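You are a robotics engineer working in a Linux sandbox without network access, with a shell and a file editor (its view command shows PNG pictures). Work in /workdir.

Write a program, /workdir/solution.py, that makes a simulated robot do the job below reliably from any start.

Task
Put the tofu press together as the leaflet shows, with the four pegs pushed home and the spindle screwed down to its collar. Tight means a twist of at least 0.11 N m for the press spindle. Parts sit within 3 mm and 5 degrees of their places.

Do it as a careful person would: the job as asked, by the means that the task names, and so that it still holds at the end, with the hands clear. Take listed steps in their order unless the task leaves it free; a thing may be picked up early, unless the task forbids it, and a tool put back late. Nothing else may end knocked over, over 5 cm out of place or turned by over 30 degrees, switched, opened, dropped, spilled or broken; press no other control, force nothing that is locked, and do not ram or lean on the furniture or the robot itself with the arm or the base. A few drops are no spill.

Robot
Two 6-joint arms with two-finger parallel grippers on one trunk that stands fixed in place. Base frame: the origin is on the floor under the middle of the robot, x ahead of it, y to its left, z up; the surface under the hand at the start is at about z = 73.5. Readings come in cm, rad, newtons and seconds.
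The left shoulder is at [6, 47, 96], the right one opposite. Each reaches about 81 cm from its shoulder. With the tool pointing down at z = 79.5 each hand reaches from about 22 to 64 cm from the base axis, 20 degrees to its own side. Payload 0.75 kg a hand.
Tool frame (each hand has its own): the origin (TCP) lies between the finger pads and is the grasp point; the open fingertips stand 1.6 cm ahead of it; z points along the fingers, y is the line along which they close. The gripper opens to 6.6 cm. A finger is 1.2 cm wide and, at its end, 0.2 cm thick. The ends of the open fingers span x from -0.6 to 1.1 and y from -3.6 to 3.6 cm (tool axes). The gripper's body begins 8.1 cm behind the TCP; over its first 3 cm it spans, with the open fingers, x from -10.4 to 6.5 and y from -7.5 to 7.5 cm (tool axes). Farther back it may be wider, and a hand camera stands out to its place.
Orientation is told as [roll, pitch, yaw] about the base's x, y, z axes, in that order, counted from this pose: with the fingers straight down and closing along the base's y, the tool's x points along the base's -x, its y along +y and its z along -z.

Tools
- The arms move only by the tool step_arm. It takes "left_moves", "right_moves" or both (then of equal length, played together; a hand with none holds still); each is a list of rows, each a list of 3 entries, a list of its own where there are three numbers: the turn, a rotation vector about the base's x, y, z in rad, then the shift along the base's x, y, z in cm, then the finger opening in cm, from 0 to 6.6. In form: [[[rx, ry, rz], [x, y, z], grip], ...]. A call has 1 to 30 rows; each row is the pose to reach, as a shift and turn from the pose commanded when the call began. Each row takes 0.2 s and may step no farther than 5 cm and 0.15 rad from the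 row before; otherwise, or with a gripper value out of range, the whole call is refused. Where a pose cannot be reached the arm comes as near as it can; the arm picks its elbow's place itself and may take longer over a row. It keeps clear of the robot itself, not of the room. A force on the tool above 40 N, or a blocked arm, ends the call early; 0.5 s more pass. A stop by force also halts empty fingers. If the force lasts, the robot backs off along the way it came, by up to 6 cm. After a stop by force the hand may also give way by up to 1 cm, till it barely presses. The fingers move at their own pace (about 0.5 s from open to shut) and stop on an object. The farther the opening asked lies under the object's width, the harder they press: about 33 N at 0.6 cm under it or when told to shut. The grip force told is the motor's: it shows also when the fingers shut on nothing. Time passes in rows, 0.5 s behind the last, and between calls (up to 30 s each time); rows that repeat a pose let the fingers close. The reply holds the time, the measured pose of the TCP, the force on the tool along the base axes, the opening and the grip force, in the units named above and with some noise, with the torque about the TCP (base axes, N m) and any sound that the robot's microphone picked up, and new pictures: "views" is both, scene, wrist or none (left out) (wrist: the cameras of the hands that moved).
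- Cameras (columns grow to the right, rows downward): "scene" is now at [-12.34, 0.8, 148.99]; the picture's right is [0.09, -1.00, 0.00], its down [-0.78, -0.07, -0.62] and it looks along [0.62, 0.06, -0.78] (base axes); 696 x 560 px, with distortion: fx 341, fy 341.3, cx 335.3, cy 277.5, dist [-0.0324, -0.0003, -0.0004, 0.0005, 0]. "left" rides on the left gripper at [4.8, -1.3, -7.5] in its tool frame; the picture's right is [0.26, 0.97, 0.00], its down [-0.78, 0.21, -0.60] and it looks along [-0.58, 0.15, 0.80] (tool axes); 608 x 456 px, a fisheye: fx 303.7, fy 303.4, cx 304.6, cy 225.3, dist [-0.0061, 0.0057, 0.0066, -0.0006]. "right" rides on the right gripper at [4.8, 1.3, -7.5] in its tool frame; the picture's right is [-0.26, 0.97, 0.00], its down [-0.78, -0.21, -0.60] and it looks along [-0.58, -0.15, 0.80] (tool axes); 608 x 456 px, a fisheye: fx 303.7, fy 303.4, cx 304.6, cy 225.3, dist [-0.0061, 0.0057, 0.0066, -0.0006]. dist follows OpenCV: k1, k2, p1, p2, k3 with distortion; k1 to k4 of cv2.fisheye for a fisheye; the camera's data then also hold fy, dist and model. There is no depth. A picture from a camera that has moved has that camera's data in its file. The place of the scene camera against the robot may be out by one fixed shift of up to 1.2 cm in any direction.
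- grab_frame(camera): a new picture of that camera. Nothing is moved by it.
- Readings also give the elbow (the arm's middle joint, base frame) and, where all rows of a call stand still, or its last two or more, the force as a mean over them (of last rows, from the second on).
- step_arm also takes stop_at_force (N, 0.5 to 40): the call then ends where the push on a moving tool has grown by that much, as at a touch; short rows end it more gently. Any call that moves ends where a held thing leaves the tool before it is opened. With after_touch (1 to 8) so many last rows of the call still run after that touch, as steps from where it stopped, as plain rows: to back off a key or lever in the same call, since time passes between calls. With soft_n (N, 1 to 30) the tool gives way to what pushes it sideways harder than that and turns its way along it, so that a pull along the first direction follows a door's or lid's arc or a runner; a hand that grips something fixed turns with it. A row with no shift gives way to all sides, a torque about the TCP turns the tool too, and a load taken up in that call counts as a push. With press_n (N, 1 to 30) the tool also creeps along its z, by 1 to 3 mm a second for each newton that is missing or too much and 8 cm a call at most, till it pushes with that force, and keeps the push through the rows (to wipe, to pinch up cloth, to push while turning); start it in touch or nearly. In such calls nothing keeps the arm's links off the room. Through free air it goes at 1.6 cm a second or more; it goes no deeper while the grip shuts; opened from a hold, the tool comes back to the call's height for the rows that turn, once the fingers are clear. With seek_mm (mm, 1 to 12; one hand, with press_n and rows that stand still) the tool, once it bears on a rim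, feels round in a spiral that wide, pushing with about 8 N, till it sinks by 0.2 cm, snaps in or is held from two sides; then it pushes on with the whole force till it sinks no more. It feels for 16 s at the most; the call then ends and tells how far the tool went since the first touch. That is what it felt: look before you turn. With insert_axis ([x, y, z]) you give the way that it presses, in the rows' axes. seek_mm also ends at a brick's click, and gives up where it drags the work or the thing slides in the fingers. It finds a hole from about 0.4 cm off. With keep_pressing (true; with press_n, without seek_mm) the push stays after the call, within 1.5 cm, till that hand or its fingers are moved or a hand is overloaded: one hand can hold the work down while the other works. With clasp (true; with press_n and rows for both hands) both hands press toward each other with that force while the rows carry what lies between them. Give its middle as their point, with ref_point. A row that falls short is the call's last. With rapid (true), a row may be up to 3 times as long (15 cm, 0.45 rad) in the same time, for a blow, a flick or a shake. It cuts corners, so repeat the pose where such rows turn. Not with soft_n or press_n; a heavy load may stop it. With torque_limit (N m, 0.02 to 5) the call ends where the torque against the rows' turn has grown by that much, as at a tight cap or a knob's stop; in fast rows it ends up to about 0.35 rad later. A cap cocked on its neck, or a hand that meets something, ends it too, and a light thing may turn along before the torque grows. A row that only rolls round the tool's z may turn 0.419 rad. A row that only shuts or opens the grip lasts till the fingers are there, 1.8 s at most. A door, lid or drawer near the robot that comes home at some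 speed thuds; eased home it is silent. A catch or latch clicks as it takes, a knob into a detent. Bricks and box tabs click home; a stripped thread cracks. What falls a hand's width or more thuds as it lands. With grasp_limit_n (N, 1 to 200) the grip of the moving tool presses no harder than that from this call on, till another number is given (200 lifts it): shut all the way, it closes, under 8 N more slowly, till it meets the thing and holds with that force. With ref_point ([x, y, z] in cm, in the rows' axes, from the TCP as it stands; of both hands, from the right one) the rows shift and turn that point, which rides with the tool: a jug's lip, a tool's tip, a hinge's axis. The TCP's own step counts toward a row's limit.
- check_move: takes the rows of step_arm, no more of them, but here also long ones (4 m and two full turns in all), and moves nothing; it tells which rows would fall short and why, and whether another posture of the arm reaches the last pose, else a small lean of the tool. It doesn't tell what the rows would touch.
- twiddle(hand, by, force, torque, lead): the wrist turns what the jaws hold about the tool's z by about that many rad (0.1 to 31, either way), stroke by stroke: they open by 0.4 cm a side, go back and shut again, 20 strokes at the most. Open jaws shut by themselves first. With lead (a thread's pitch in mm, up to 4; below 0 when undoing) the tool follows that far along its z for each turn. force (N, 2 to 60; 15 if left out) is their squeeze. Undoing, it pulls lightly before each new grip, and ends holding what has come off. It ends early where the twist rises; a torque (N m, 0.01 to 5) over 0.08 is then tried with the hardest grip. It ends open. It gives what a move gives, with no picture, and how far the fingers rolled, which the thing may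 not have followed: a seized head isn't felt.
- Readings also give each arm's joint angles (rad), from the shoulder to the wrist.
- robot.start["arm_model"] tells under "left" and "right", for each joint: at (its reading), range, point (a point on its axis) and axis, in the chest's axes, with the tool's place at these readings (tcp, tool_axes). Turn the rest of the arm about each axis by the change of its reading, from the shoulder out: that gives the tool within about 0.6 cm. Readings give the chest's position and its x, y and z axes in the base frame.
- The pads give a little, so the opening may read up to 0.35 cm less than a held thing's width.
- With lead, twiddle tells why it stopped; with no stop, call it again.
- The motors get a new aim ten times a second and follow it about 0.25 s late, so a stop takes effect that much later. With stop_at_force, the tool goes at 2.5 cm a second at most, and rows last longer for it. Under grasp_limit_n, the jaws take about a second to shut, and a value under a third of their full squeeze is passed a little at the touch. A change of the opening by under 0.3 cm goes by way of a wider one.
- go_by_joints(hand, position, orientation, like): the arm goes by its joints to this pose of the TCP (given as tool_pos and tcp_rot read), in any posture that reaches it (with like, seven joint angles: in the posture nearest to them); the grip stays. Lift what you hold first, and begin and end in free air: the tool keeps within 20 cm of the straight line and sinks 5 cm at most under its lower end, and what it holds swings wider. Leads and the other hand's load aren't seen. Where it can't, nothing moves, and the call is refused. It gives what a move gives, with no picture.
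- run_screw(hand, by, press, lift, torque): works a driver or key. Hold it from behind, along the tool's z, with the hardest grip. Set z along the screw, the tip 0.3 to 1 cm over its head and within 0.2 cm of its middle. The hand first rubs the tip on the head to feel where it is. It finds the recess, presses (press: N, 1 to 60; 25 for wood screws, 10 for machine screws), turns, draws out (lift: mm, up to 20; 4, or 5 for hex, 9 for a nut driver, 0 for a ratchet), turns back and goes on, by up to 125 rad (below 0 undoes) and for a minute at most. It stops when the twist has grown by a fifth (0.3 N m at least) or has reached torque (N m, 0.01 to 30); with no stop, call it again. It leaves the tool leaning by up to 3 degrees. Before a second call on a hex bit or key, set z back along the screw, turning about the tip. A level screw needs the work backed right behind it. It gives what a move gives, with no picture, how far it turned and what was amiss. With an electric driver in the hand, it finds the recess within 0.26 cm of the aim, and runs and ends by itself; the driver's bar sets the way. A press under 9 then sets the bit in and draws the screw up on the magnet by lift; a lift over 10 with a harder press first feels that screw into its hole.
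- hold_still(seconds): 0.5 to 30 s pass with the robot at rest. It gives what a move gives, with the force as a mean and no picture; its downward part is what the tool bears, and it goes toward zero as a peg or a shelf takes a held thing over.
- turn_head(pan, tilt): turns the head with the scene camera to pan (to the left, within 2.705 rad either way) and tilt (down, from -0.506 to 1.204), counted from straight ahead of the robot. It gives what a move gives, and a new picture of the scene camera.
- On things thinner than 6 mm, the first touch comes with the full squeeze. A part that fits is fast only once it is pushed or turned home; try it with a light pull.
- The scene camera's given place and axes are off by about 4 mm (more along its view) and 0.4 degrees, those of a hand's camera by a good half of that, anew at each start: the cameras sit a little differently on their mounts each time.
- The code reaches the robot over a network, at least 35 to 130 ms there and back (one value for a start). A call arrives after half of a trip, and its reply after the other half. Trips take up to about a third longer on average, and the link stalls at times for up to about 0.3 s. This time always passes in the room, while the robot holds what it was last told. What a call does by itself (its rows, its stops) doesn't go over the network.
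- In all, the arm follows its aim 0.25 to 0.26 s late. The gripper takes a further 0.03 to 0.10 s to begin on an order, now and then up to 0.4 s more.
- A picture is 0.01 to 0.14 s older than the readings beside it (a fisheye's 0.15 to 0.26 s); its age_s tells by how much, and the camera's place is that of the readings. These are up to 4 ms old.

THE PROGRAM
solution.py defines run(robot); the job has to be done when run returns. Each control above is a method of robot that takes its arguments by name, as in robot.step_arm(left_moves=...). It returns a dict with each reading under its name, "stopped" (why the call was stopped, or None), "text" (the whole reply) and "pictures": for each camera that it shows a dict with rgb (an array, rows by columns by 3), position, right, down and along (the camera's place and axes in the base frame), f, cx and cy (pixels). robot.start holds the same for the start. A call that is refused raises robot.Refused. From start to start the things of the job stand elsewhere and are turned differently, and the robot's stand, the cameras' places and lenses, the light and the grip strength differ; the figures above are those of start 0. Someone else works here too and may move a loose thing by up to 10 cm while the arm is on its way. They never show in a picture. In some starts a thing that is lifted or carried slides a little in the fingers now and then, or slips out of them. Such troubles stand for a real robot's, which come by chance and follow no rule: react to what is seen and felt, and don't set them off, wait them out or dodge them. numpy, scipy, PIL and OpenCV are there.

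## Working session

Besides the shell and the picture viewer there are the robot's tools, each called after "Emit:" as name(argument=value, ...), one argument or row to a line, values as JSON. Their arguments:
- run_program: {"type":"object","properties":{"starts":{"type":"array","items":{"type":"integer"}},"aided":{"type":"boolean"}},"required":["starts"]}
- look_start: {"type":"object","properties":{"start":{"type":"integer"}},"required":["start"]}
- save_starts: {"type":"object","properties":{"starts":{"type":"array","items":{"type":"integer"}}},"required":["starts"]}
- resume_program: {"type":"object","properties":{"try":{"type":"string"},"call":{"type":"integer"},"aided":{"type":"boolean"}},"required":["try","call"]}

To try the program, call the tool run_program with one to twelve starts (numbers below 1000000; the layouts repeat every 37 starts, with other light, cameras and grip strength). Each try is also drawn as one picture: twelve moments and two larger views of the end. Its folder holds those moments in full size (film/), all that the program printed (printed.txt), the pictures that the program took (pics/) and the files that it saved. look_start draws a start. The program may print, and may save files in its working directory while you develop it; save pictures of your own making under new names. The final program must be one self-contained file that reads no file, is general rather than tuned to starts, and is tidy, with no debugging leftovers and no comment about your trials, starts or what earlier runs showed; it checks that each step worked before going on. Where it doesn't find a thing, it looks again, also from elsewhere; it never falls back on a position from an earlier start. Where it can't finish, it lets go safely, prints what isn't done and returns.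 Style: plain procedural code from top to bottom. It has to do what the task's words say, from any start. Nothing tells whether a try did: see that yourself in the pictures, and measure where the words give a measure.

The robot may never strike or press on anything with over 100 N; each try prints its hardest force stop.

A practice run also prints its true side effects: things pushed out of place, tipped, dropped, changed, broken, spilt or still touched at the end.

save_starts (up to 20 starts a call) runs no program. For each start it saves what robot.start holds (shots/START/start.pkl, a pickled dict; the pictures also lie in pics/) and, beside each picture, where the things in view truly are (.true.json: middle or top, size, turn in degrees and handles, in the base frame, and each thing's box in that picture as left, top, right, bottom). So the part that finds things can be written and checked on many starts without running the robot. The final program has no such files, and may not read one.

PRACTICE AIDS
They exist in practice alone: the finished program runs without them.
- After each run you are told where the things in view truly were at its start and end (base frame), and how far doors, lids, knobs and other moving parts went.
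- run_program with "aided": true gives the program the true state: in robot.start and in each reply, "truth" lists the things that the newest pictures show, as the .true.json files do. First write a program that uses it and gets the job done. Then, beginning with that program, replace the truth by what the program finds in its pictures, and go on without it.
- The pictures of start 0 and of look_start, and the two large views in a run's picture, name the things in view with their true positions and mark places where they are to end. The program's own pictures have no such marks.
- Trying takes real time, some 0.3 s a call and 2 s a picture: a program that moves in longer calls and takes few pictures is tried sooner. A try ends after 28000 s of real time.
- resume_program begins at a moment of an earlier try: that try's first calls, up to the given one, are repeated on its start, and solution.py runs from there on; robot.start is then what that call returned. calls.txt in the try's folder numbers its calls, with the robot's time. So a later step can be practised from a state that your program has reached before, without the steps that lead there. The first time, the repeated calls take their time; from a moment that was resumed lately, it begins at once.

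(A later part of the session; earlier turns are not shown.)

```bash
cd /workdir && cat src/50_plan.py src/60_motion.py
```

```text
# ---------------------------------------------------------------- clearance and routes

FAR = 3.0
STANDOFF = 5.0
WIDE = 6.6
JOINT_PACE = np.array([1.5, 1.5, 1.3, 1.0, 1.0, 1.0])


def body_distance(name, points):
    """Signed distance from points, in a body's axes, to the body."""
    body, least = model(name), np.full(points.shape[:-1], 1e3)
    for into_solid, half, is_round in zip(inv(body["frames"]), body["half"], body["round"]):
        local = np.abs(at(into_solid, points))
        if is_round:
            local[..., X], local[..., Y] = norm(local[..., :2]), 0
        beyond = local - half
        least = np.minimum(least, norm(np.maximum(beyond, 0)) + np.minimum(beyond.max(-1), 0))
    return least


def balls_gap(centres, radii, others, other_radii):
    """Per ball, the gap to the nearest of the other balls."""
    squared = norm(centres)[..., None] ** 2 + norm(others) ** 2 - 2 * centres @ others.T
    return (np.sqrt(np.abs(squared)) - other_radii).min(-1) - radii


def clearance(hand, q, opening, skip=None, other=None, load=None):
    """The least gap, up to FAR, between an arm at many postures and the bodies.

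    One body may be skipped, the other arm may be taken in at given postures, and a load (a
    part's pose in the tool's axes) makes the skipped part ride along.
    """
    centres, radii = arm_balls(hand, q, opening)
    if load is not None:
        points = at(tool_pose(hand, q) @ load, model(skip)["points"][::4])
        centres, radii = np.concatenate([centres, points], -2), np.r_[radii, np.zeros(points.shape[-2])]
    radii = np.broadcast_to(radii, centres.shape[:-1])
    gap = np.minimum(FAR, np.maximum(centres[..., X] - 17, centres[..., Z] - 84) - radii)
    for name in bodies():
        if name != skip:
            local, edge = at(inv(pose_of(name)), centres), model(name)["points"]
            near = (norm(local - np.clip(local, edge.min(0), edge.max(0))) < radii + FAR) | (name == "mat")
            gap[near] = np.minimum(gap[near], body_distance(name, local[near]) - radii[near])
    for other_q in [] if other is None else other:
        others, other_radii = arm_balls(OTHER[hand], other_q, ARMS[OTHER[hand]]["width"])
        near = norm(centres - np.clip(centres, others.min(0), others.max(0))) < radii + FAR + 4
        gap[near] = np.minimum(gap[near], balls_gap(centres[near], radii[near], others, other_radii))
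    return gap.min(-1)


def room(hand, q, opening, other=None):
    """The clearance of a hand and what it holds, with the other arm where it stands."""
    name = held_by(hand)
    other = [posture(OTHER[hand])] if other is None else other
    return clearance(hand, q, opening, name, other, LOCAL[name] if name else None)


def route(hand, goal, opening):
    """Postures through which an arm gets clear of everything to a goal; None if none are found."""
    ends = np.array([posture(hand), goal])
    end_gaps = room(hand, ends, opening)

    def is_clear(q):
        away = 8 * norm((q[:, None] - ends) * JOINT_PACE)
        return room(hand, q, opening) > np.minimum(1.8, (np.minimum(end_gaps, 1.2) - 0.45 + away / 4).min(1))

    raised = joints_for(hand, shift(grid([0], [0], (4, 8, 14)))[:, None] @ tool_pose(hand, ends)).reshape(-1, 6)
    between = ends[0] + RANDOM.uniform(-0.1, 1.1, (60, 1)) * (ends[1] - ends[0])
    between += RANDOM.normal([0, -0.2, 0, 0, 0, 0], [0.15, 0.2, 0.25, 0.15, 0.25, 0.15], between.shape)
    nodes = np.clip(np.vstack([raised, ends - [0, 0.25, 0, 0, 0, 0], between]), JOINT_LOW, JOINT_HIGH)
    nodes = np.vstack([ends, nodes[is_clear(nodes)]])
    lengths, checked = norm((nodes[:, None] - nodes) * JOINT_PACE) + 0.1, set()
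    for _ in range(150):
        previous = dijkstra(lengths, indices=1, return_predecessors=True)[1]
        if previous[0] < 0:
            break
        path = [0]
        while path[-1] != 1:
            path.append(previous[path[-1]])
        for a, b in zip(path, path[1:]):
            if (a, b) not in checked and not is_clear(np.linspace(nodes[a], nodes[b], int(20 * lengths[a, b]))).all():
                lengths[a, b] = lengths[b, a] = np.inf
                break
            checked.add((a, b))
        else:
            return nodes[path]
    return None


# ---------------------------------------------------------------- grasps

PAD = (0.3, 0.0, 0.6)
# Per kind: the point between the pads, the axis along which they close, the width, and a penalty.
GRIPS = {
    "upright": [((0, 0, z), axis, 2 if axis == Y else 3 if z < SHOULDER_Z else 1.8, abs(z - 9) / 10)
                for z in (4.5, 8.5, 11.5, 15) for axis in (X, Y)],
    "slat": [((0, y, z), X, 4.6, y / 5 + z - 1.2) for y in (0, 1.4, 2.7) for z in (1.25, 1.5)],
    "long side": [((x, 0, 4.6), Y, 1.1, x / 8) for x in (0, 2.3, 4.6)] + [((2, 0.7, 3), Z, 6, 3)],
    "short side": [((x, 0, 4.8), Y, 1.1, x / 8) for x in (0, 2.3, 4.6)] + [((2, 0.7, 3), Z, 6, 3)],
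    "lid": [((x, 0, 4.1), Y, 2.8, x / 5) for x in (0, 1.9)] + [((0, 0, 4.2), X, 6, 1.5)]
           + [((4.9, 0, 0.55), Z, 1.1, 2), ((0, 3.4, 0.55), Z, 1.1, 2)],
    "beam": [((x, 0, 1.35), Y, 3.6, x * x / 30) for x in (0, 2.5, 5, 8)] + [((3, 0.6, 1.1), Z, 2.2, 2)],
    "block": [((0, 0, z), Y, 3.6, abs(z - 2.5)) for z in (1.8, 2.5, 3.0)],
    "peg": [((0, 0, z), Y, 1.6, z - 5.8) for z in (5.8, 6.15)] + [((0, 0, z), Y, 0.8, 0.5) for z in (1.2, 3.4)],
    "spindle": [((0, 0, 7.6), Y, KNOB_FLATS, 0), ((0, 0, 5.7), Y, 2.7, 0.7), ((0, 0, 2.4), Y, 1.5, 0.7)],
}


def grasps_of(name):
    """Tool poses in a part's axes, per symmetry and grasp, with each grasp's width and penalty."""
    rows = []
    for point, axis, width, penalty in GRIPS[PARTS[name]]:
        closing = shift(point) @ (turn(Z, -PI / 2), EYE, turn(X, PI / 2))[axis]
        tools = (closing @ turn(Y, np.arange(36) * PI / 18)[:, None] @ turns(2) @ inv(shift(PAD))).reshape(-1, 4, 4)
        centres, radii = hand_balls("left", width + 0.1)
        free = (body_distance(name, at(tools, centres)) > radii).all(1)
        rows += [(tool, width, penalty) for tool in tools[free]]
    tools, widths, penalties = (np.array(column) for column in zip(*rows))
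    return symmetries(name)[:, None] @ tools, widths, penalties


GRASPS = {kind: grasps_of(name) for name, kind in PARTS.items() if kind in GRIPS}


def strain(q):
    """A penalty for postures near a stretched elbow, a straight wrist or a joint limit."""
    near = np.maximum(0, JOINT_LOW + 0.35 - q) ** 2 + np.maximum(0, q - JOINT_HIGH + 0.2) ** 2
    return 25 * near.sum(-1) + 0.05 * (np.abs(q[..., 3]) + np.abs(q[..., 5]))


def holding_costs(hand, name, poses, tools, widths, slack=0):
    """The cost of holding a part by each grasp through the poses, gripping or letting go at the first.

    With slack, a grasp that the hand already has may come a little nearer to things and to the joints' limits.
    """
    reach = np.array([pose @ tools for pose in poses] + [poses[0] @ tools @ shift((0, 0, -d)) for d in (2.5, STANDOFF)])
    q, costs = joints_for(hand, reach), np.full(tools.shape[:-2], np.inf)
    able = (leeway(q).min(0) > 0.04 - 0.06 * slack) & (np.ptp(q, axis=0).max(-1) < 2.6) & (reach[0, ..., Z, Z] < 0.4)
    if able.any():
        q, openings = q[:, able], np.broadcast_to(widths + 0.6, able.shape)[able]
        gaps = np.full(able.sum(), FAR)
        for some in q:
            free = gaps > 0.04
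            gaps[free] = np.minimum(gaps[free], clearance(hand, some[free], openings[free], name) + 0.2 * slack)
        costs[able] = np.where(gaps > 0.04, strain(q).max(0) + 0.25 / (np.abs(gaps) + 0.1), np.inf)
    return costs


def picking_costs(hand, name):
    tools, widths, penalties = GRASPS[PARTS[name]]
    return holding_costs(hand, name, [pose_of(name), shift((0, 0, 4)) @ pose_of(name)], tools, widths) + penalties


def placing_costs(hand, name, job, tools, widths, slack=0):
    poses = [goal_of(job) @ shift((0, 0, job[height])) for height in ("floor", "hover")]
    return holding_costs(hand, name, poses, tools, widths, slack)


def jaw_opening(hand, name, tool, width):
    """The widest opening with which a hand can come to a grasp or leave it."""
    q = joints_for(hand, tool @ shift(grid([0], [0], (0, -1.5, -3, -STANDOFF))))
    openings = np.minimum(WIDE, width + np.array([3, 2.2, 1.6, 1.1, 0.7]))
    gaps = np.array([clearance(hand, q, opening, name, [posture(OTHER[hand])]).min() for opening in openings])
    return openings[np.argmax(gaps > min(0.5, gaps[-1] - 0.1))]


MEETINGS = (shift(grid((36, 44), (-10, 0, 10), (92, 100, 108)))[:, None]
            @ from_step(np.c_[np.zeros((150, 3)), Rotation.random(150, random_state=0).as_rotvec()])).reshape(-1, 4, 4)


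def plan_handover(name, giver, given, given_width, taken, taken_width):
    """The cost and the part's pose for passing it from one grasp to another."""
    taker, backs = OTHER[giver], shift(grid([0], [0], (0, -2.5, -STANDOFF)))
    (centres, radii), (others, other_radii) = hand_balls(giver, given_width + 0.9), hand_balls(taker, taken_width + 0.9)
    gap = min(balls_gap(at(given @ backs, centres), radii, at(taken, others), other_radii).min(),
              balls_gap(at(taken @ backs, others), other_radii, at(given, centres), radii).min())
    if gap > 0.25:
        giving = joints_for(giver, MEETINGS @ given)
        poses, giving = MEETINGS[leeway(giving) > 0.25], giving[leeway(giving) > 0.25]
        taking = joints_for(taker, poses @ taken)
        costs = strain(giving) + strain(taking) + poses[:, Z, 3] / 30 - 3 + np.abs(poses[:, Y, 3]) / 100
        for k in np.argsort(costs + 99 * (leeway(taking) < 0.25))[:25]:
            one, two = joints_for(giver, poses[k] @ given @ backs), joints_for(taker, poses[k] @ taken @ backs)
            if (leeway(np.vstack([one, two])).min() > 0.1
                    and clearance(giver, one, WIDE, name, load=inv(given)).min() > 2.5
                    and clearance(taker, two, WIDE, name).min() > 2.5):
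                return costs[k] + 0.5 / gap, poses[k]
    return np.inf, None


def best_handover(name, giver, given, widths, costs, taking_costs):
    """The cheapest pair of a giver's and a taker's grasp: cost, both their indices, and the part's pose."""
    tools, taken_widths, _ = GRASPS[PARTS[name]]
    facing = np.einsum("ai,sgi->asg", given[:, :3, Z], tools[..., :3, Z])
    apart = norm(given[:, None, None, :3, 3] - tools[..., :3, 3])
    rough = costs[:, None, None] + taking_costs + 99 * (facing > 0.05 * apart + 0.1)
    rough = rough + 0.5 * facing + 2 / (apart + 0.3) + RANDOM.uniform(0, 1, rough.shape)
    best, tried = (np.inf, None, None, None), 0
    for a, s, g in zip(*np.unravel_index(np.argsort(rough, axis=None)[:600], rough.shape)):
        if rough[a, s, g] > 90 or tried > 12:
            break
        cost, pose = plan_handover(name, giver, given[a], widths[a], tools[s, g], taken_widths[g])
        tried += cost < np.inf
        if cost + costs[a] + taking_costs[g] < best[0]:
            best = (cost + costs[a] + taking_costs[g], a, (s, g), pose)
    return best


def final_costs(hand, name, job):
    """Per grasp, the cost of placing a part with it."""
    tools, widths, penalties = GRASPS[PARTS[name]]
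    return placing_costs(hand, name, job, tools, widths).min(0) + penalties


def plan_pick(job, names, variety):
    """The part to fetch for a job, the hand, its grasp and the grasp's width; variety lets other grasps win."""
    tools, widths, _ = GRASPS[job["kind"]]
    placing = {hand: final_costs(hand, names[0], job) for hand in HANDS}
    chance = RANDOM.uniform(0, variety, tools.shape[:2])
    picking = {(name, hand): picking_costs(hand, name) + chance for name in names for hand in HANDS}
    options = []
    for (name, hand), costs in picking.items():
        for total in (costs + placing[hand], costs + 30):
            options.append((total.min(), name, hand, np.unravel_index(total.argmin(), total.shape)))
    for (name, hand), costs in sorted(picking.items(), key=lambda item: item[1].min()):
        if costs.min() + placing[OTHER[hand]].min() + 3 < min(option[0] for option in options):
            order = np.argsort(costs + RANDOM.uniform(0, 1, costs.shape), axis=None)[:40]
            s, g = np.unravel_index(order, costs.shape)
            cost, a, _, _ = best_handover(name, hand, tools[s, g], widths[g], costs[s, g], placing[OTHER[hand]])
            if cost < np.inf:
                options.append((cost + 1.5, name, hand, (s[a], g[a])))
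    cost, name, hand, (s, g) = min(options, key=lambda option: option[0])
    if cost == np.inf:
        raise RuntimeError(f"no hand can grip the {job['kind']}")
    return name, hand, tools[s, g], widths[g]


def plan_rest(name):
    """A pose on a free part of the mat, well within reach, in which a held part can be set down."""
    hand, mat = PARENT[name], pose_of("mat")
    spots = mat @ shift(grid(np.arange(-24, 9, 3), np.arange(-39, 40, 3), [0]))
    for rest in resting_poses(name, True):
        poses = (spots[:, None] @ turns(12) @ rest).reshape(-1, 4, 4)
        outline = at(inv(mat) @ poses, model(name)["points"][::10]) * [1, 1, 0] + (0, 0, 1.3)
        gaps = np.min([body_distance(other, at(inv(pose_of(other)) @ mat, outline)).min(1)
                       for other in bodies()[1:] if other != name], 0)
        free = (gaps > 1) & (np.abs(body_distance("mat", outline) - 1.3).max(1) < 0.1)
        costs = holding_costs(hand, name, [EYE, shift((0, 0, 4))], poses[free] @ inv(LOCAL[name]), ARMS[hand]["holding"])
        costs += 4 / np.minimum(gaps[free], 5) + np.abs(norm(poses[free, :2, 3] - shoulder(hand)[:2]) - 42) / 10
        if np.isfinite(costs).any():
            return poses[free][costs.argmin()]
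    raise RuntimeError(f"there is no room to set the {PARTS[name]} down")


# ---------------------------------------------------------------- viewpoints

def plan_view(hand, groups, distances, tilts, other=None, across=None):
    """A posture from which a hand's camera shows most of each group of points; None if there is none.

    The other arm may go through the given postures; a view square to the given lines is preferred.
    """
    centre = np.mean([group.mean(0) for group in groups], 0)
    heading, tilt, roll, distance = grid(np.arange(24) * PI / 12, tilts, np.arange(12) * PI / 6, distances).T
    views = (shift(centre) @ turn(Z, heading) @ turn(Y, PI - tilt) @ turn(Z, roll)
             @ shift(np.outer(distance, (0, 0, -1))) @ turn(X, -0.33))
    mount, now = LOCAL[hand + " camera"], posture(hand)
    q = joints_for(hand, views @ inv(mount))
    q = np.vstack([now, RANDOM.permutation(q[leeway(q) > 0.08])[:300]])
    q = q[room(hand, q, WIDE, other) > 2][:70]
    points, parts = np.vstack(groups), np.cumsum([len(group) for group in groups])[:-1]
    solids, other_now, scores = solids_in(EYE, bodies()), posture(OTHER[hand]), []
    for candidate, view in zip(q, tool_pose(hand, q) @ mount):
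        local = at(inv(view), points)
        rays, balls = unit(local), arms_before(hand, view, {hand: candidate, OTHER[hand]: other_now})
        depth = np.minimum(cast(dict(solids, frames=inv(view) @ solids["frames"]), rays)[0], arm_depth(balls, rays))
        shown = (depth > norm(local) - 0.1) & (np.abs(rays[:, :2]) < (0.8, 0.64)).all(1) & (rays[:, Z] > 0.55)
        shown = shown * np.minimum(1, min(distances) / norm(local)) ** 2
        score = np.prod([some.mean() + 0.02 for some in np.split(shown, parts)]) ** (1 / len(groups))
        for line in [] if across is None else across:
            score *= 0.3 + norm(np.cross(unit(centre - view[:3, 3]), unit(line)))
        scores.append(np.log(score) - 0.05 * norm(candidate - now) - 0.15 * (candidate != now).any())
    return q[np.argmax(scores)] if scores else None


# ---------------------------------------------------------------- moving

# A joint stands off its command by a sag, plus a band of friction against the way it last moved.
SAG = np.array([0, -0.010, -0.003, 0, -0.002, 0])
BAND = np.array([0.004, 0.011, 0.008, 0.003, 0.002, 0.0045])
RUN_UP = 0.007
UP = np.array([0.0, 0.0, 1.0])


def begin_arms():
    for arm in ARMS.values():
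        arm.update(command=arm["read"] + SAG, sag=SAG.copy(), way=np.zeros(6), grip=WIDE)


def take_readings(reply):
    """Bring the estimate up to a reply's readings, and notice a part that has left a hand."""
    for hand, arm in ARMS.items():
        read = read_joints(reply, hand)
        wander(hand, 1.5 * norm((read - arm["read"]) * JOINT_PACE))
        arm.update(read=read, width=reply[hand + "_grip_width"])
    for hand, arm in ARMS.items():
        name = held_by(hand)
        if name and arm["width"] < max(0.2, arm["holding"] - 1.6):
            del PARENT[name]
            raise RuntimeError(f"the {PARTS[name]} has slipped out of the {hand} hand")


def rows_for(hand, commands):
    """The rows of one call through joint commands."""
    start, poses = tool_pose(hand, ARMS[hand]["command"]), tool_pose(hand, commands)
    turned = Rotation.from_matrix(poses[:, :3, :3] @ start[:3, :3].T).as_rotvec()
    return [[a, b, float(ARMS[hand]["grip"])] for a, b in zip(turned.tolist(), (poses - start)[:, :3, 3].tolist())]


def row_count(hand, start, end, stride, swing):
    """How many rows a straight move of the joints takes at a stride in cm and a swing in rad."""
    poses = tool_pose(hand, np.linspace(start, end, 9))
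    steps = to_step(inv(poses[:-1]) @ poses[1:])
    return int(8 * max(norm(steps[:, :3]).max() / stride, norm(steps[:, 3:]).max() / swing)) + 1


def send(robot, commands, **options):
    """One call that takes each given hand through its joint commands."""
    reply = robot.step_arm(**{hand + "_moves": rows_for(hand, some) for hand, some in commands.items()}, **options)
    for hand, arm in ARMS.items():
        if reply["stopped"] or hand in commands and "out of reach" in reply["text"]:
            arm.update(command=read_joints(reply, hand), way=np.zeros(6))
        elif hand in commands:
            arm["command"] = commands[hand][-1]
    take_readings(reply)
    return reply


def follow(robot, hand, path, learning=0.8, **options):
    """Move an arm through postures, a row each, leading every joint by its sag and its friction.

    In free air a share of what it misses by is learnt as sag. A move that may touch learns
    nothing, and tells whether it was stopped.
    """
    arm = ARMS[hand]
    last, way, commands = arm["read"], np.zeros(6), [arm["command"]]
    for wanted in np.array(path) - posture(hand) + arm["read"]:
        moves = np.abs(wanted - last) > 0.0012
        way, last = np.where(moves, np.sign(wanted - last), way), np.where(moves, wanted, last)
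        command = np.clip(wanted + arm["sag"] + BAND * way, JOINT_LOW - 0.08, JOINT_HIGH + 0.03)
        commands += list(np.linspace(commands[-1], command, row_count(hand, commands[-1], command, 4.7, 0.14) + 1)[1:])
    for some in np.split(np.array(commands[1:]), range(30, len(commands) - 1, 30)):
        arm["way"] = way
        stopped = send(robot, {hand: some}, **options)["stopped"]
        if stopped and learning:
            raise RuntimeError(f"the {hand} arm was stopped: {stopped}")
        if stopped:
            return True
    arm["sag"] += learning * np.abs(arm["way"]) * (arm["command"] - arm["read"] - arm["sag"] - BAND * way)
    return False


def glide(robot, hand, tool, stride=1.2, learning=0.5):
    """Move the tool straight to a pose."""
    start = pose_of(hand)
    step = to_step(inv(start) @ tool)
    count = int(max(norm(step[:3]), 10 * norm(step[3:])) / stride) + 1
    path = joints_for(hand, start @ from_step(np.outer(np.arange(1, count + 1) / count, step)))
    if leeway(path).min() < -0.1:
        raise RuntimeError(f"the {hand} arm cannot reach")
    return follow(robot, hand, path, learning)


def settle(robot, hand, tool, heading, within, points=((0, 0, 1), (0, 0, -3), (0, 3, 0))):
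    """Come to a pose until given points of the tool are read to be there.

    Every attempt takes the same short run-up along the heading, so that all joints slide the same way.
    """
    q, points = joints_for(hand, tool), np.array(points)
    run_up = q - joints_for(hand, shift(-heading) @ tool)
    behind = q - np.copysign(np.maximum(np.abs(run_up), RUN_UP), run_up)
    if leeway(q) < -0.1:
        raise RuntimeError(f"the {hand} arm cannot reach")
    for attempt, learning in enumerate((0.85, 0.6, 0.4, 0.3)):
        if norm(at(pose_of(hand), points) - at(tool, points)).max() < within * (1 + attempt / 6):
            break
        follow(robot, hand, [behind, behind, q], learning)


def rest(robot, hands=HANDS, rows=1):
    """Stand still, with each joint's command in the middle of its band of friction."""
    commands = {hand: np.tile(ARMS[hand]["command"] - BAND * ARMS[hand]["way"], (rows, 1)) for hand in hands}
    for hand in hands:
        ARMS[hand]["way"] = np.zeros(6)
    return send(robot, commands)["stopped"]


def set_grip(robot, hand, opening):
    ARMS[hand]["grip"] = opening
    if rest(robot, [hand], 2):
        rest(robot, [hand], 2)


def get_clear(robot, hand, ways):
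    """Draw a hand and its load straight away from what is near, along the freest of the given ways."""
    distances = np.arange(0, 12.1, 0.5)
    tools = shift(np.multiply.outer(distances, ways)) @ pose_of(hand)
    q = joints_for(hand, tools)
    gaps = np.minimum(2, room(hand, q, ARMS[hand]["width"]))
    merit = gaps + np.cumsum(np.minimum(gaps - gaps[0].clip(max=0), 0) - 9 * (leeway(q) < -0.07), 0)
    k, way = np.unravel_index(np.argmax(merit - 0.03 * distances[:, None]), merit.shape)
    if k:
        glide(robot, hand, tools[k, way], learning=0)


def parking(hand):
    return np.array([-0.25 * SIDE[hand], -0.5, 1.7, 0, 1.7, 0])


def travel(robot, hand, goal, opening=WIDE):
    """Take an arm to a posture by a clear route, sending the other away if it is in the way."""
    arm, other = ARMS[hand], OTHER[hand]
    if norm(goal - posture(hand)) < 0.01 and (held_by(hand) or arm["grip"] == opening):
        return
    size = arm["width"] if held_by(hand) else max(opening, arm["width"])
    crowded = not held_by(other) and room(hand, goal, size) < min(1.5, room(hand, goal, size, []))
    nodes = None if crowded else route(hand, goal, size)
    if nodes is None and not held_by(other) and norm(goal - parking(hand)) > 0:
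        travel(robot, other, parking(other))
    for _ in range(2):
        nodes = route(hand, goal, size) if nodes is None else nodes
    if nodes is None:
        raise RuntimeError(f"the {hand} arm finds no clear way")
    path = [nodes[0]]
    for node in nodes[1:]:
        path += list(np.linspace(path[-1], node, row_count(hand, path[-1], node, 3.9, 0.125) + 1)[1:])
    if not held_by(hand):
        arm["grip"] = opening
    follow(robot, hand, [0.65 * path[0] + 0.35 * path[1], *path[1:-1], 0.3 * path[-2] + 0.7 * path[-1], path[-1]])
```

```bash
cd /workdir && cat src/65_look.py src/70_task.py
```

```text
# ---------------------------------------------------------------- looking

SLIP = np.array([0.1, 0.01, 0.1, 0.003, 0.03, 0.003])
JOLT = np.array([0.1, 0.1, 0.1, 0.02, 0.02, 0.02])


def is_seen(quality, name):
    return name in quality and quality[name][0] > 10 and quality[name][1] > 0.5


def regain(name, pictures):
    """Find a part again that is not where it was thought to be."""
    pose, parent = pose_of(name), PARENT[name]
    if parent in HANDS:
        pad = pose_of(parent) @ shift(PAD)
        loosen(name, 3 * SLIP, pad)
        starts = pad @ from_step(RANDOM.normal(size=(16, 6)) * 5 * SLIP) @ inv(pad) @ pose
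    else:
        spread = RESTING if parent == "mat" else 3 * JOLT
        loosen(name, spread, shift(pose[:3, 3]))
        starts = jiggle(np.tile(pose, (8, 1, 1)), spread)
    if fit_from(pictures, name, [pose, *starts]) > 0.5:
        return True
    return parent == "mat" and find(name, pictures, True) and is_seen(fit(pictures, [name]), name)


def look(robot, cameras=HANDS):
    """Take pictures and correct the estimate by them; returns them and how well each body matched."""
    rest(robot)
    pictures = [prepare(robot.grab_frame(camera=camera)["pictures"][camera], camera) for camera in cameras]
    for hand in HANDS:
        wander(hand, 0.03)
        if held_by(hand):
            loosen(held_by(hand), SLIP, pose_of(hand) @ shift(PAD))
    for name in bodies()[1:]:
        loosen(name, JOLT / 12)
    before, changed = remember(), False
    quality = fit(pictures, bodies())
    for name in bodies()[1:]:
        if quality[name][0] > 20 and not is_seen(quality, name):
            fitted = remember()
            if regain(name, pictures):
                before[1][name], changed = LOCAL[name], True
                before[2][SLOTS[name], SLOTS[name]] += np.diag(np.square(2 * JOLT))
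            else:
                restore(fitted)
    if changed:
        restore(before)
        quality = fit(pictures, bodies())
    return [pin(picture) for picture in pictures], quality


def look_at(robot, hand, points, distance):
    """Look down on some points with a free hand."""
    q = plan_view(hand, [points], [distance, 1.2 * distance], (0.1, 0.35, 0.6, 0.85))
    if q is not None:
        travel(robot, hand, q)


def survey(robot, names, any_way):
    """Look the whole mat over, from above and with both hands, and find the named parts on it."""
    for hand in HANDS:
        travel(robot, hand, parking(hand))
    pictures = look(robot, ["scene"])[0]
    for hand, x, y in (("left", -10, 25), ("right", -12, -28), ("right", 8, -22), ("left", -4, 0)):
        patch = grid(np.linspace(-14, 14, 8), np.linspace(-18, 18, 10), [2]) + (x, y, 0)
        look_at(robot, hand, at(pose_of("mat"), patch), 36)
        pictures += look(robot, [hand])[0]
    for name in names:
        PARENT.pop(name, None)
    for name in names:
        if not find_in_rack(name, pictures) and not find(name, pictures, any_way):
            find(name, pictures, True)
    fit(pictures, bodies())


def get_bearings(robot):
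    """Find the mat and the large parts with the scene camera, and both hands by those."""
    for hand in HANDS:
        start = posture(hand)
        above = start - [0, 0.2, 0, 0, 0, 0]
        follow(robot, hand, [above, parking(hand)])
    for pan, tilt in ((0, 0.85), (0.15, 0.75), (-0.15, 0.95)):
        reply = robot.turn_head(pan=pan, tilt=tilt)
        take_readings(reply)
        for name in bodies():
            del PARENT[name]
        put("scene camera", None, stated_pose(reply["pictures"]["scene"]), [0.7] * 3 + [0.008] * 3)
        picture = prepare(reply["pictures"]["scene"], "scene")
        if find_mat(picture):
            for name in sorted(PARTS, reverse=True):
                find_in_rack(name, [picture])
            if find("bed", [picture]):
                break
    else:
        raise RuntimeError("the bed is not to be seen")
    for name in ("beam", "lid"):
        find(name, [picture])
    fit([picture], bodies())
    for hand in HANDS:
        look_at(robot, hand, at(pose_of("bed"), model("bed")["points"][::4]) + (0, 8 * SIDE[hand], 0), 42)
        rest(robot)
        find_hand(hand, prepare(robot.grab_frame(camera=hand)["pictures"][hand], hand))


# ---------------------------------------------------------------- the leaflet

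def job(label, kind, seat, depth, tips, guides=(), floor=0.0):
    """One part to fit.

    It goes in along its own -z toward its seat in the bed's axes, from the height at which its
    tips meet their holes (depth) to the one at which pushing ends (floor). Guides are the
    earlier jobs whose parts it goes into or onto, one for each tip.
    """
    return dict(label=label, kind=kind, seat=seat, depth=depth, hover=max(depth + 1.6, 3.0), floor=floor,
                tips=np.array(tips, float), guides=guides)


def leaflet():
    ends, origin, level = (("left", -1), ("right", 1)), [(0, 0, 0)], turn(X, PI / 2)
    jobs = [job(f"{end} upright", "upright", shift((a * SOCKET_X, 0, PLATE)), 3.6, [(-1.5, 0, 0), (1.5, 0, 0)])
            for end, a in ends]
    jobs += [job(f"lower {end} peg", "peg", shift((a * SOCKET_X, PEG_SHANK - 1.84, PLATE + LOWER_HOLE)) @ level,
                 PEG_SHANK, origin) for end, a in ends]
    jobs += [job(f"{end} slat", "slat", shift((a * SLAT_X, 0, PLATE)), 1.05, [(0, -2.2, 0), (0, 2.2, 0)])
             for end, a in ends]
    jobs += [job(f"{end} long side", "long side", shift((0, b * LONG_Y, PLATE)), 0.7, [(-4.5, 0, 0), (4.5, 0, 0)])
             for end, b in (("far", 1), ("near", -1))]
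    jobs += [job(f"{end} short side", "short side", shift((a * SHORT_X, 0, PLATE)) @ turn(Z, PI / 2), 6.0,
                 [(-LONG_Y, 0, 1.5), (LONG_Y, 0, 1.5)], ("near long side", "far long side")) for end, a in ends]
    jobs += [job("lid", "lid", shift((0, 0, PLATE + 1.6)), 4.4, [(-5.8, 0, 0), (5.8, 0, 0)],
                 ("left short side", "right short side")),
             job("block", "block", shift((0, 0, PLATE + 5.8)), 1.0, origin, ("lid",)),
             job("beam", "beam", shift((0, 0, PLATE + SHOULDER_Z)), 4.6, [(-SOCKET_X, 0, 0), (SOCKET_X, 0, 0)],
                 ("left upright", "right upright"))]
    jobs += [job(f"upper {end} peg", "peg", shift((a * SOCKET_X, PEG_SHANK - 1.8, PLATE + UPPER_HOLE)) @ level,
                 PEG_SHANK, origin, (f"{end} upright",)) for end, a in ends]
    return jobs + [job("spindle", "spindle", shift((0, 0, PLATE + SHOULDER_Z + BEAM_TOP - COLLAR_Z)), COLLAR_Z,
                       origin, ("beam",), COLLAR_Z - THREAD_Z)]


JOBS = {entry["label"]: entry for entry in leaflet()}
FITTED = {}


def nearest_twin(name, pose):
    """Of the poses in which a part looks the same, the one nearest to how it is turned now."""
    twins = pose @ symmetries(name)
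    return twins[np.argmax((twins[:, :3, :3] * pose_of(name)[:3, :3]).sum((1, 2)))]


def seat_of(job):
    """A job's seat in the base frame, with the bed's y pointing away from the robot."""
    bed = pose_of("bed")
    return bed @ turn(Z, PI * (bed[X, Y] < 0)) @ job["seat"]


def goal_of(job):
    """A job's seat, shifted and turned by as much as its guides stand off theirs."""
    seat, tips, moved = seat_of(job), job["tips"], []
    if not job["guides"] or any(FITTED.get(label) not in PARENT for label in job["guides"]):
        return seat
    for tip, label in zip(tips, job["guides"]):
        name = FITTED[label]
        moved.append(at(inv(seat) @ pose_of(name) @ inv(nearest_twin(name, seat_of(JOBS[label]))) @ seat, tip[None])[0])
    span = moved[-1] - moved[0]
    return seat @ shift(np.mean(moved - tips, 0) * [1, 1, len(moved) == 1]) @ turn(Z, np.arctan2(span[Y], span[X]))


def misfit(name, job):
    """How high a part stands over its goal, how far its tips are off sideways, and how far it leans."""
    error = inv(nearest_twin(name, goal_of(job))) @ pose_of(name)
    off = at(error, job["tips"]) - job["tips"]
    return off[:, Z].mean(), norm(off[:, :2]).max(), np.arccos(min(1, error[Z, Z]))


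def is_started(name, job):
    height, aside, lean = misfit(name, job)
    return -0.6 < height < job["depth"] - 0.25 and aside < 0.6 and lean < 0.25


def is_home(name, job, slack=1.0):
    height, aside, lean = misfit(name, job)
    if job["floor"]:
        return is_started(name, job) and height < job["floor"] + 0.4 * slack
    return -0.6 < height < 0.18 * slack and aside < 0.27 * slack and lean < 0.065 * slack


# ---------------------------------------------------------------- handling parts

def grip(robot, hand, name, grasp, width):
    """Shut the fingers on a part and check that they have it."""
    opening = ARMS[hand]["grip"]
    set_grip(robot, hand, 0)
    loosen(name, [0.08, 0.3, 0.08, 0.1, 0.02, 0.1], pose_of(hand) @ shift(PAD))
    if not width - 0.6 < ARMS[hand]["width"] < width + 0.3:
        set_grip(robot, hand, opening)
        raise RuntimeError(f"the {hand} hand missed the {PARTS[name]}")
    ARMS[hand]["holding"] = width
    attach(name, hand)
    slid = to_step(LOCAL[name] @ grasp) * [1, 0, 1, 0, 1, 0]
    constrain(hand, name, grasp @ inv(from_step(slid)), [9, 0.04, 9, 0.015, 9, 0.015])


def reach_for(robot, hand, name, grasp, width):
    """Bring the open fingers round a part, making sure on the way that it is still there."""
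    planned = pose_of(name) @ grasp
    cameras = HANDS if PARENT[name] in HANDS else [hand]

    def check():
        moved = to_step(inv(planned) @ pose_of(name) @ grasp)
        if norm(moved[:3]) > 1.5 or norm(moved[3:]) > 0.25:
            raise RuntimeError(f"the {PARTS[name]} has moved")

    travel(robot, hand, joints_for(hand, planned @ shift((0, 0, -STANDOFF))), jaw_opening(hand, name, planned, width))
    if not is_seen(look(robot, cameras)[1], name) and PARENT[name] == "mat":
        del PARENT[name]
        raise RuntimeError(f"the {PARTS[name]} is no longer where it was")
    check()
    settle(robot, hand, pose_of(name) @ grasp @ shift((0, 0, -3.3)), planned[:3, Z], 0.2)
    glide(robot, hand, pose_of(name) @ grasp @ shift((0, 0, -1.1)))
    look(robot, cameras)
    check()
    glide(robot, hand, pose_of(name) @ grasp, 0.6, 0.4)
    if norm((pose_of(hand) - pose_of(name) @ grasp)[:3, 3]) > 0.18:
        glide(robot, hand, pose_of(name) @ grasp, learning=0)


def back_off(robot, hand, name):
    """Open the fingers round a part and draw the hand back along them."""
    set_grip(robot, hand, jaw_opening(hand, name, pose_of(hand), ARMS[hand]["holding"]))
    get_clear(robot, hand, [-pose_of(hand)[:3, Z]])


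def let_go(robot, name, support):
    """Ease off a part, leave it to a support, and look at how it stands."""
    hand = PARENT[name]
    glide(robot, hand, pose_of(hand), learning=0)
    attach(name, support)
    back_off(robot, hand, name)
    loosen(name, JOLT)
    loosen("bed", JOLT * FLAT)
    look(robot)


def put_down(robot, name):
    """Set a held part down on a free spot of the mat."""
    hand = PARENT[name]
    pose = plan_rest(name)
    travel(robot, hand, joints_for(hand, shift(4 * UP) @ pose @ inv(LOCAL[name])))
    look(robot, [hand])
    settle(robot, hand, shift(UP) @ pose @ inv(LOCAL[name]), -UP, 0.25)
    glide(robot, hand, shift(-0.3 * UP) @ pose @ inv(LOCAL[name]), 0.4, 0)
    let_go(robot, name, "mat")


def hand_over(robot, name, job):
    """Pass a part to the other hand, in a grasp that suits the job if there is one."""
    giver, (tools, widths, penalties) = PARENT[name], GRASPS[PARTS[name]]
    costs = np.minimum(final_costs(OTHER[giver], name, job), penalties + 20)
    _, _, taken, pose = best_handover(name, giver, inv(LOCAL[name])[None], [ARMS[giver]["holding"]], np.zeros(1), costs)
    if pose is None:
        return put_down(robot, name)
    travel(robot, giver, joints_for(giver, pose @ inv(LOCAL[name])))
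    reach_for(robot, OTHER[giver], name, tools[taken], widths[taken[1]])
    grip(robot, OTHER[giver], name, tools[taken], widths[taken[1]])
    back_off(robot, giver, name)


# ---------------------------------------------------------------- fitting parts

def tool_at(name, job, height, aside=(0, 0)):
    """The tool's pose that holds a part at a height over its goal."""
    return nearest_twin(name, goal_of(job)) @ shift((*aside, height)) @ inv(LOCAL[name])


def watch(robot, name, job):
    """Bring the free hand's camera to where it sees a part meet its place."""
    hand = PARENT[name]
    tips, mouth = at(pose_of(name), job["tips"]), at(goal_of(job), job["tips"] + (0, 0, job["depth"]))
    own = at(pose_of(name), model(name)["points"])
    press = np.vstack([at(pose_of(other), model(other)["points"]) for other in ["bed", *FITTED.values()]])
    groups = [points[np.argsort(norm(points - spot))[:count]] for points, spots, count in
              ((own, tips, 50), (press, mouth, 80)) for spot in spots]
    seated = tool_at(name, job, 0)
    sweep = joints_for(hand, np.array([pose_of(hand), seated, seated @ shift((0, 0, -STANDOFF))]))
    lines = [mouth.mean(0) - pose_of(hand + " camera")[:3, 3]]
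    q = plan_view(OTHER[hand], groups, (16, 20, 25, 32), (0.4, 0.65, 0.9, 1.15), sweep, lines)
    travel(robot, OTHER[hand], parking(OTHER[hand]) if q is None else q)


def line_up(robot, name, job, aside):
    """Hold a part just over the mouth of its place, as exactly as the cameras can tell."""
    hand = PARENT[name]
    for _ in range(3):
        tool, tips = tool_at(name, job, job["depth"] + 0.35, aside), at(LOCAL[name], job["tips"])
        if norm(at(tool, tips) - at(pose_of(hand), tips)).max() < 0.12:
            break
        settle(robot, hand, tool, -goal_of(job)[:3, Z], 0.075, tips)
        look(robot)


def push_in(robot, name, job, aside):
    """Lower a part in steps, rocking it where it sticks; True once it is home."""
    hand, stalls = PARENT[name], 0
    while stalls < 4:
        before = misfit(name, job)[0]
        started = is_started(name, job)
        aim = max(job["floor"] - 0.4 - 0.15 * stalls, before - 1.2 if started else job["depth"] - 0.65)
        if stalls:
            circle = 0.1 * stalls * turns(8)[:, :2, X]
            follow(robot, hand, joints_for(hand, np.array([tool_at(name, job, before - 0.5, way) for way in circle])), 0)
        glide(robot, hand, tool_at(name, job, aim, aside * (not started)), 0.45, 0)
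        loosen("bed", JOLT * FLAT)
        look(robot)
        if not is_started(name, job):
            return False
        if aim < job["floor"] - 0.2 and is_home(name, job):
            return True
        stalls += before - misfit(name, job)[0] < 0.3
    return False


def place(robot, name, job):
    """Push a part home from over its place, and let go."""
    hand = PARENT[name]
    watch(robot, name, job)
    look(robot)
    for attempt in range(5):
        aside = RANDOM.normal(0, 0.03 * attempt, 2)
        if not is_started(name, job):
            line_up(robot, name, job, aside)
        if push_in(robot, name, job, aside):
            return let_go(robot, name, "bed")
        glide(robot, hand, tool_at(name, job, job["depth"] + 1), learning=0)
        loosen("bed", JOLT * FLAT)
        look(robot)
    raise RuntimeError(f"the {job['label']} does not go in")


def fit_part(robot, job, variety):
    """Take a job's next step from how things stand; True once its part is seen to be home."""
    spare = [name for name in PARTS if PARTS[name] == job["kind"] and name not in FITTED.values()]
    known = [name for name in spare if name in PARENT]
    held = [name for name in known if PARENT[name] in HANDS]
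    started = [name for name in known if is_started(name, job)]
    if started and not held and is_home(started[0], job):
        FITTED[job["label"]] = started[0]
    elif held and held == started:
        place(robot, held[0], job)
    elif held:
        name, hand = held[0], PARENT[held[0]]
        get_clear(robot, hand, [UP])
        costs = placing_costs(hand, name, job, symmetries(name) @ inv(LOCAL[name]), ARMS[hand]["holding"], slack=1)
        if costs.min() == np.inf:
            hand_over(robot, name, job)
        else:
            hover = goal_of(job) @ symmetries(name)[costs.argmin()] @ shift((0, 0, job["hover"]))
            travel(robot, hand, joints_for(hand, hover @ inv(LOCAL[name])))
            place(robot, name, job)
    elif known:
        name, hand, grasp, width = plan_pick(job, started or known, variety)
        reach_for(robot, hand, name, grasp, width)
        grip(robot, hand, name, grasp, width)
    else:
        survey(robot, [name for name in PARTS if name not in PARENT], True)
    return job["label"] in FITTED


# ---------------------------------------------------------------- screwing the spindle down

SIXTH = PI / 3
PITCH = 0.5
TWIST = 0.2


def plan_stroke():
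    """The hand that turns the spindle, its grasp on the knob, and how far it can turn in one stroke."""
    tools, widths, _ = GRASPS["spindle"]
    tools, options = tools[:, widths == KNOB_FLATS].reshape(-1, 4, 4), []
    levels = pose_of("spindle") @ shift([(0, 0, 0), (0, 0, -misfit("spindle", JOBS["spindle"])[0])])
    for hand in HANDS:
        for sweep in (SIXTH, 2 * SIXTH):
            poses = [level @ turn(Z, -angle) for level in levels for angle in np.linspace(0, sweep, 4)]
            costs = holding_costs(hand, "spindle", poses, tools, WIDE - 0.6) + 3 / sweep
            options.append((costs.min(), hand, tools[costs.argmin()], sweep))
    cost, hand, grasp, sweep = min(options, key=lambda option: option[0])
    if cost == np.inf:
        raise RuntimeError("no hand can turn the spindle")
    return hand, grasp, sweep


def turn_left(end):
    """How far the spindle has still to turn, clockwise, to stand as at the end of a stroke."""
    return to_step(inv(end) @ pose_of("spindle"))[5]


def on_thread():
    """The spindle's pose, set upright in the middle of its hole."""
    goal = goal_of(JOBS["spindle"])
    error = inv(goal) @ pose_of("spindle")
    return goal @ shift((0, 0, error[Z, 3])) @ turn(Z, np.arctan2(error[Y, X], error[X, X]))


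def tighten(robot, job, variety):
    """Turn the spindle down by its knob, stroke by stroke; True once it is tight on its collar."""
    hand, grasp, sweep = plan_stroke()
    travel(robot, OTHER[hand], parking(OTHER[hand]))
    reach_for(robot, hand, "spindle", grasp, KNOB_FLATS)
    end = on_thread() @ turn(Z, -sweep)
    for _ in range(40):
        height = misfit("spindle", job)[0]
        grip(robot, hand, "spindle", grasp, KNOB_FLATS)
        pace = 0.12 if height > 0.15 + PITCH * sweep / (2 * PI) else 0.05
        angles = np.linspace(0, turn_left(end), int(turn_left(end) / pace) + 2)[1:]
        poses = on_thread() @ turn(Z, -angles) @ shift(np.outer(angles, (0, 0, -PITCH / (2 * PI))))
        stopped = follow(robot, hand, joints_for(hand, poses @ inv(LOCAL["spindle"])), 0, torque_limit=TWIST)
        attach("spindle", "bed")
        LOCAL["spindle"] = inv(pose_of("bed")) @ on_thread()
        set_grip(robot, hand, WIDE)
        loosen("spindle", [0.05, 0.05, 0.15, 0.01, 0.01, 0.08])
        loosen("bed", 3 * JOLT * FLAT)
        look(robot, [hand])
        if stopped and misfit("spindle", job)[0] < 0.15:
            back_off(robot, hand, "spindle")
            return True
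        back = SIXTH * int((sweep - turn_left(end)) / SIXTH + 0.3)
        LOCAL["spindle"] = LOCAL["spindle"] @ turn(Z, back)
        angles = np.linspace(back, 0, int(back / 0.13) + 2)
        follow(robot, hand, joints_for(hand, pose_of("spindle") @ turn(Z, -angles) @ grasp), 0.6)
        if norm((pose_of(hand) - pose_of("spindle") @ grasp)[:3, 3]) > 0.15:
            glide(robot, hand, pose_of("spindle") @ grasp, learning=0)
    raise RuntimeError("the spindle does not come down")


# ---------------------------------------------------------------- the whole job

def carry_on(robot, step, job):
    """Repeat a step until it reports success, drawing both hands clear after each setback."""
    setbacks, clear = 0, True
    for _ in range(30):
        try:
            for hand in () if clear else HANDS:
                back = pose_of(held_by(hand))[:3, Z] if held_by(hand) else -pose_of(hand)[:3, Z]
                get_clear(robot, hand, [back, UP])
            clear = True
            if step(robot, job, setbacks):
                return True
        except (RuntimeError, robot.Refused) as setback:
            print(f"{job['label']}: {setback}")
            setbacks, clear = setbacks + 1, False
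            if setbacks > 5:
                break
    return False


def undone():
    """The jobs whose parts are not in place, also those that have come out again."""
    for label, name in list(FITTED.items()):
        if name not in PARENT or not is_home(name, JOBS[label], slack=1.6):
            del FITTED[label]
    return [label for label in JOBS if label not in FITTED]


def assemble(robot):
    """Work through the leaflet; returns what is not done."""
    for _ in range(len(JOBS) + 5):
        if not undone() or not carry_on(robot, fit_part, JOBS[undone()[0]]):
            break
    tight = not undone() and carry_on(robot, tighten, JOBS["spindle"])
    return undone() + ([] if tight else ["screwing the spindle down"])


def withdraw(robot, job, variety):
    """Set down whatever is still held and take both hands clear."""
    for hand in HANDS:
        if held_by(hand):
            put_down(robot, held_by(hand))
    for hand in HANDS:
        travel(robot, hand, parking(hand))
    return True


def run(robot):
    begin_estimate(robot.start)
    begin_arms()
    FITTED.clear()
    get_bearings(robot)
    survey(robot, [name for name in PARTS if name not in PARENT], False)
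    finish(robot)


def finish(robot):
    left = assemble(robot)
    carry_on(robot, withdraw, dict(label="withdrawing"))
    print("Not done: " + ", ".join(left) if left else "The press is put together.")
```

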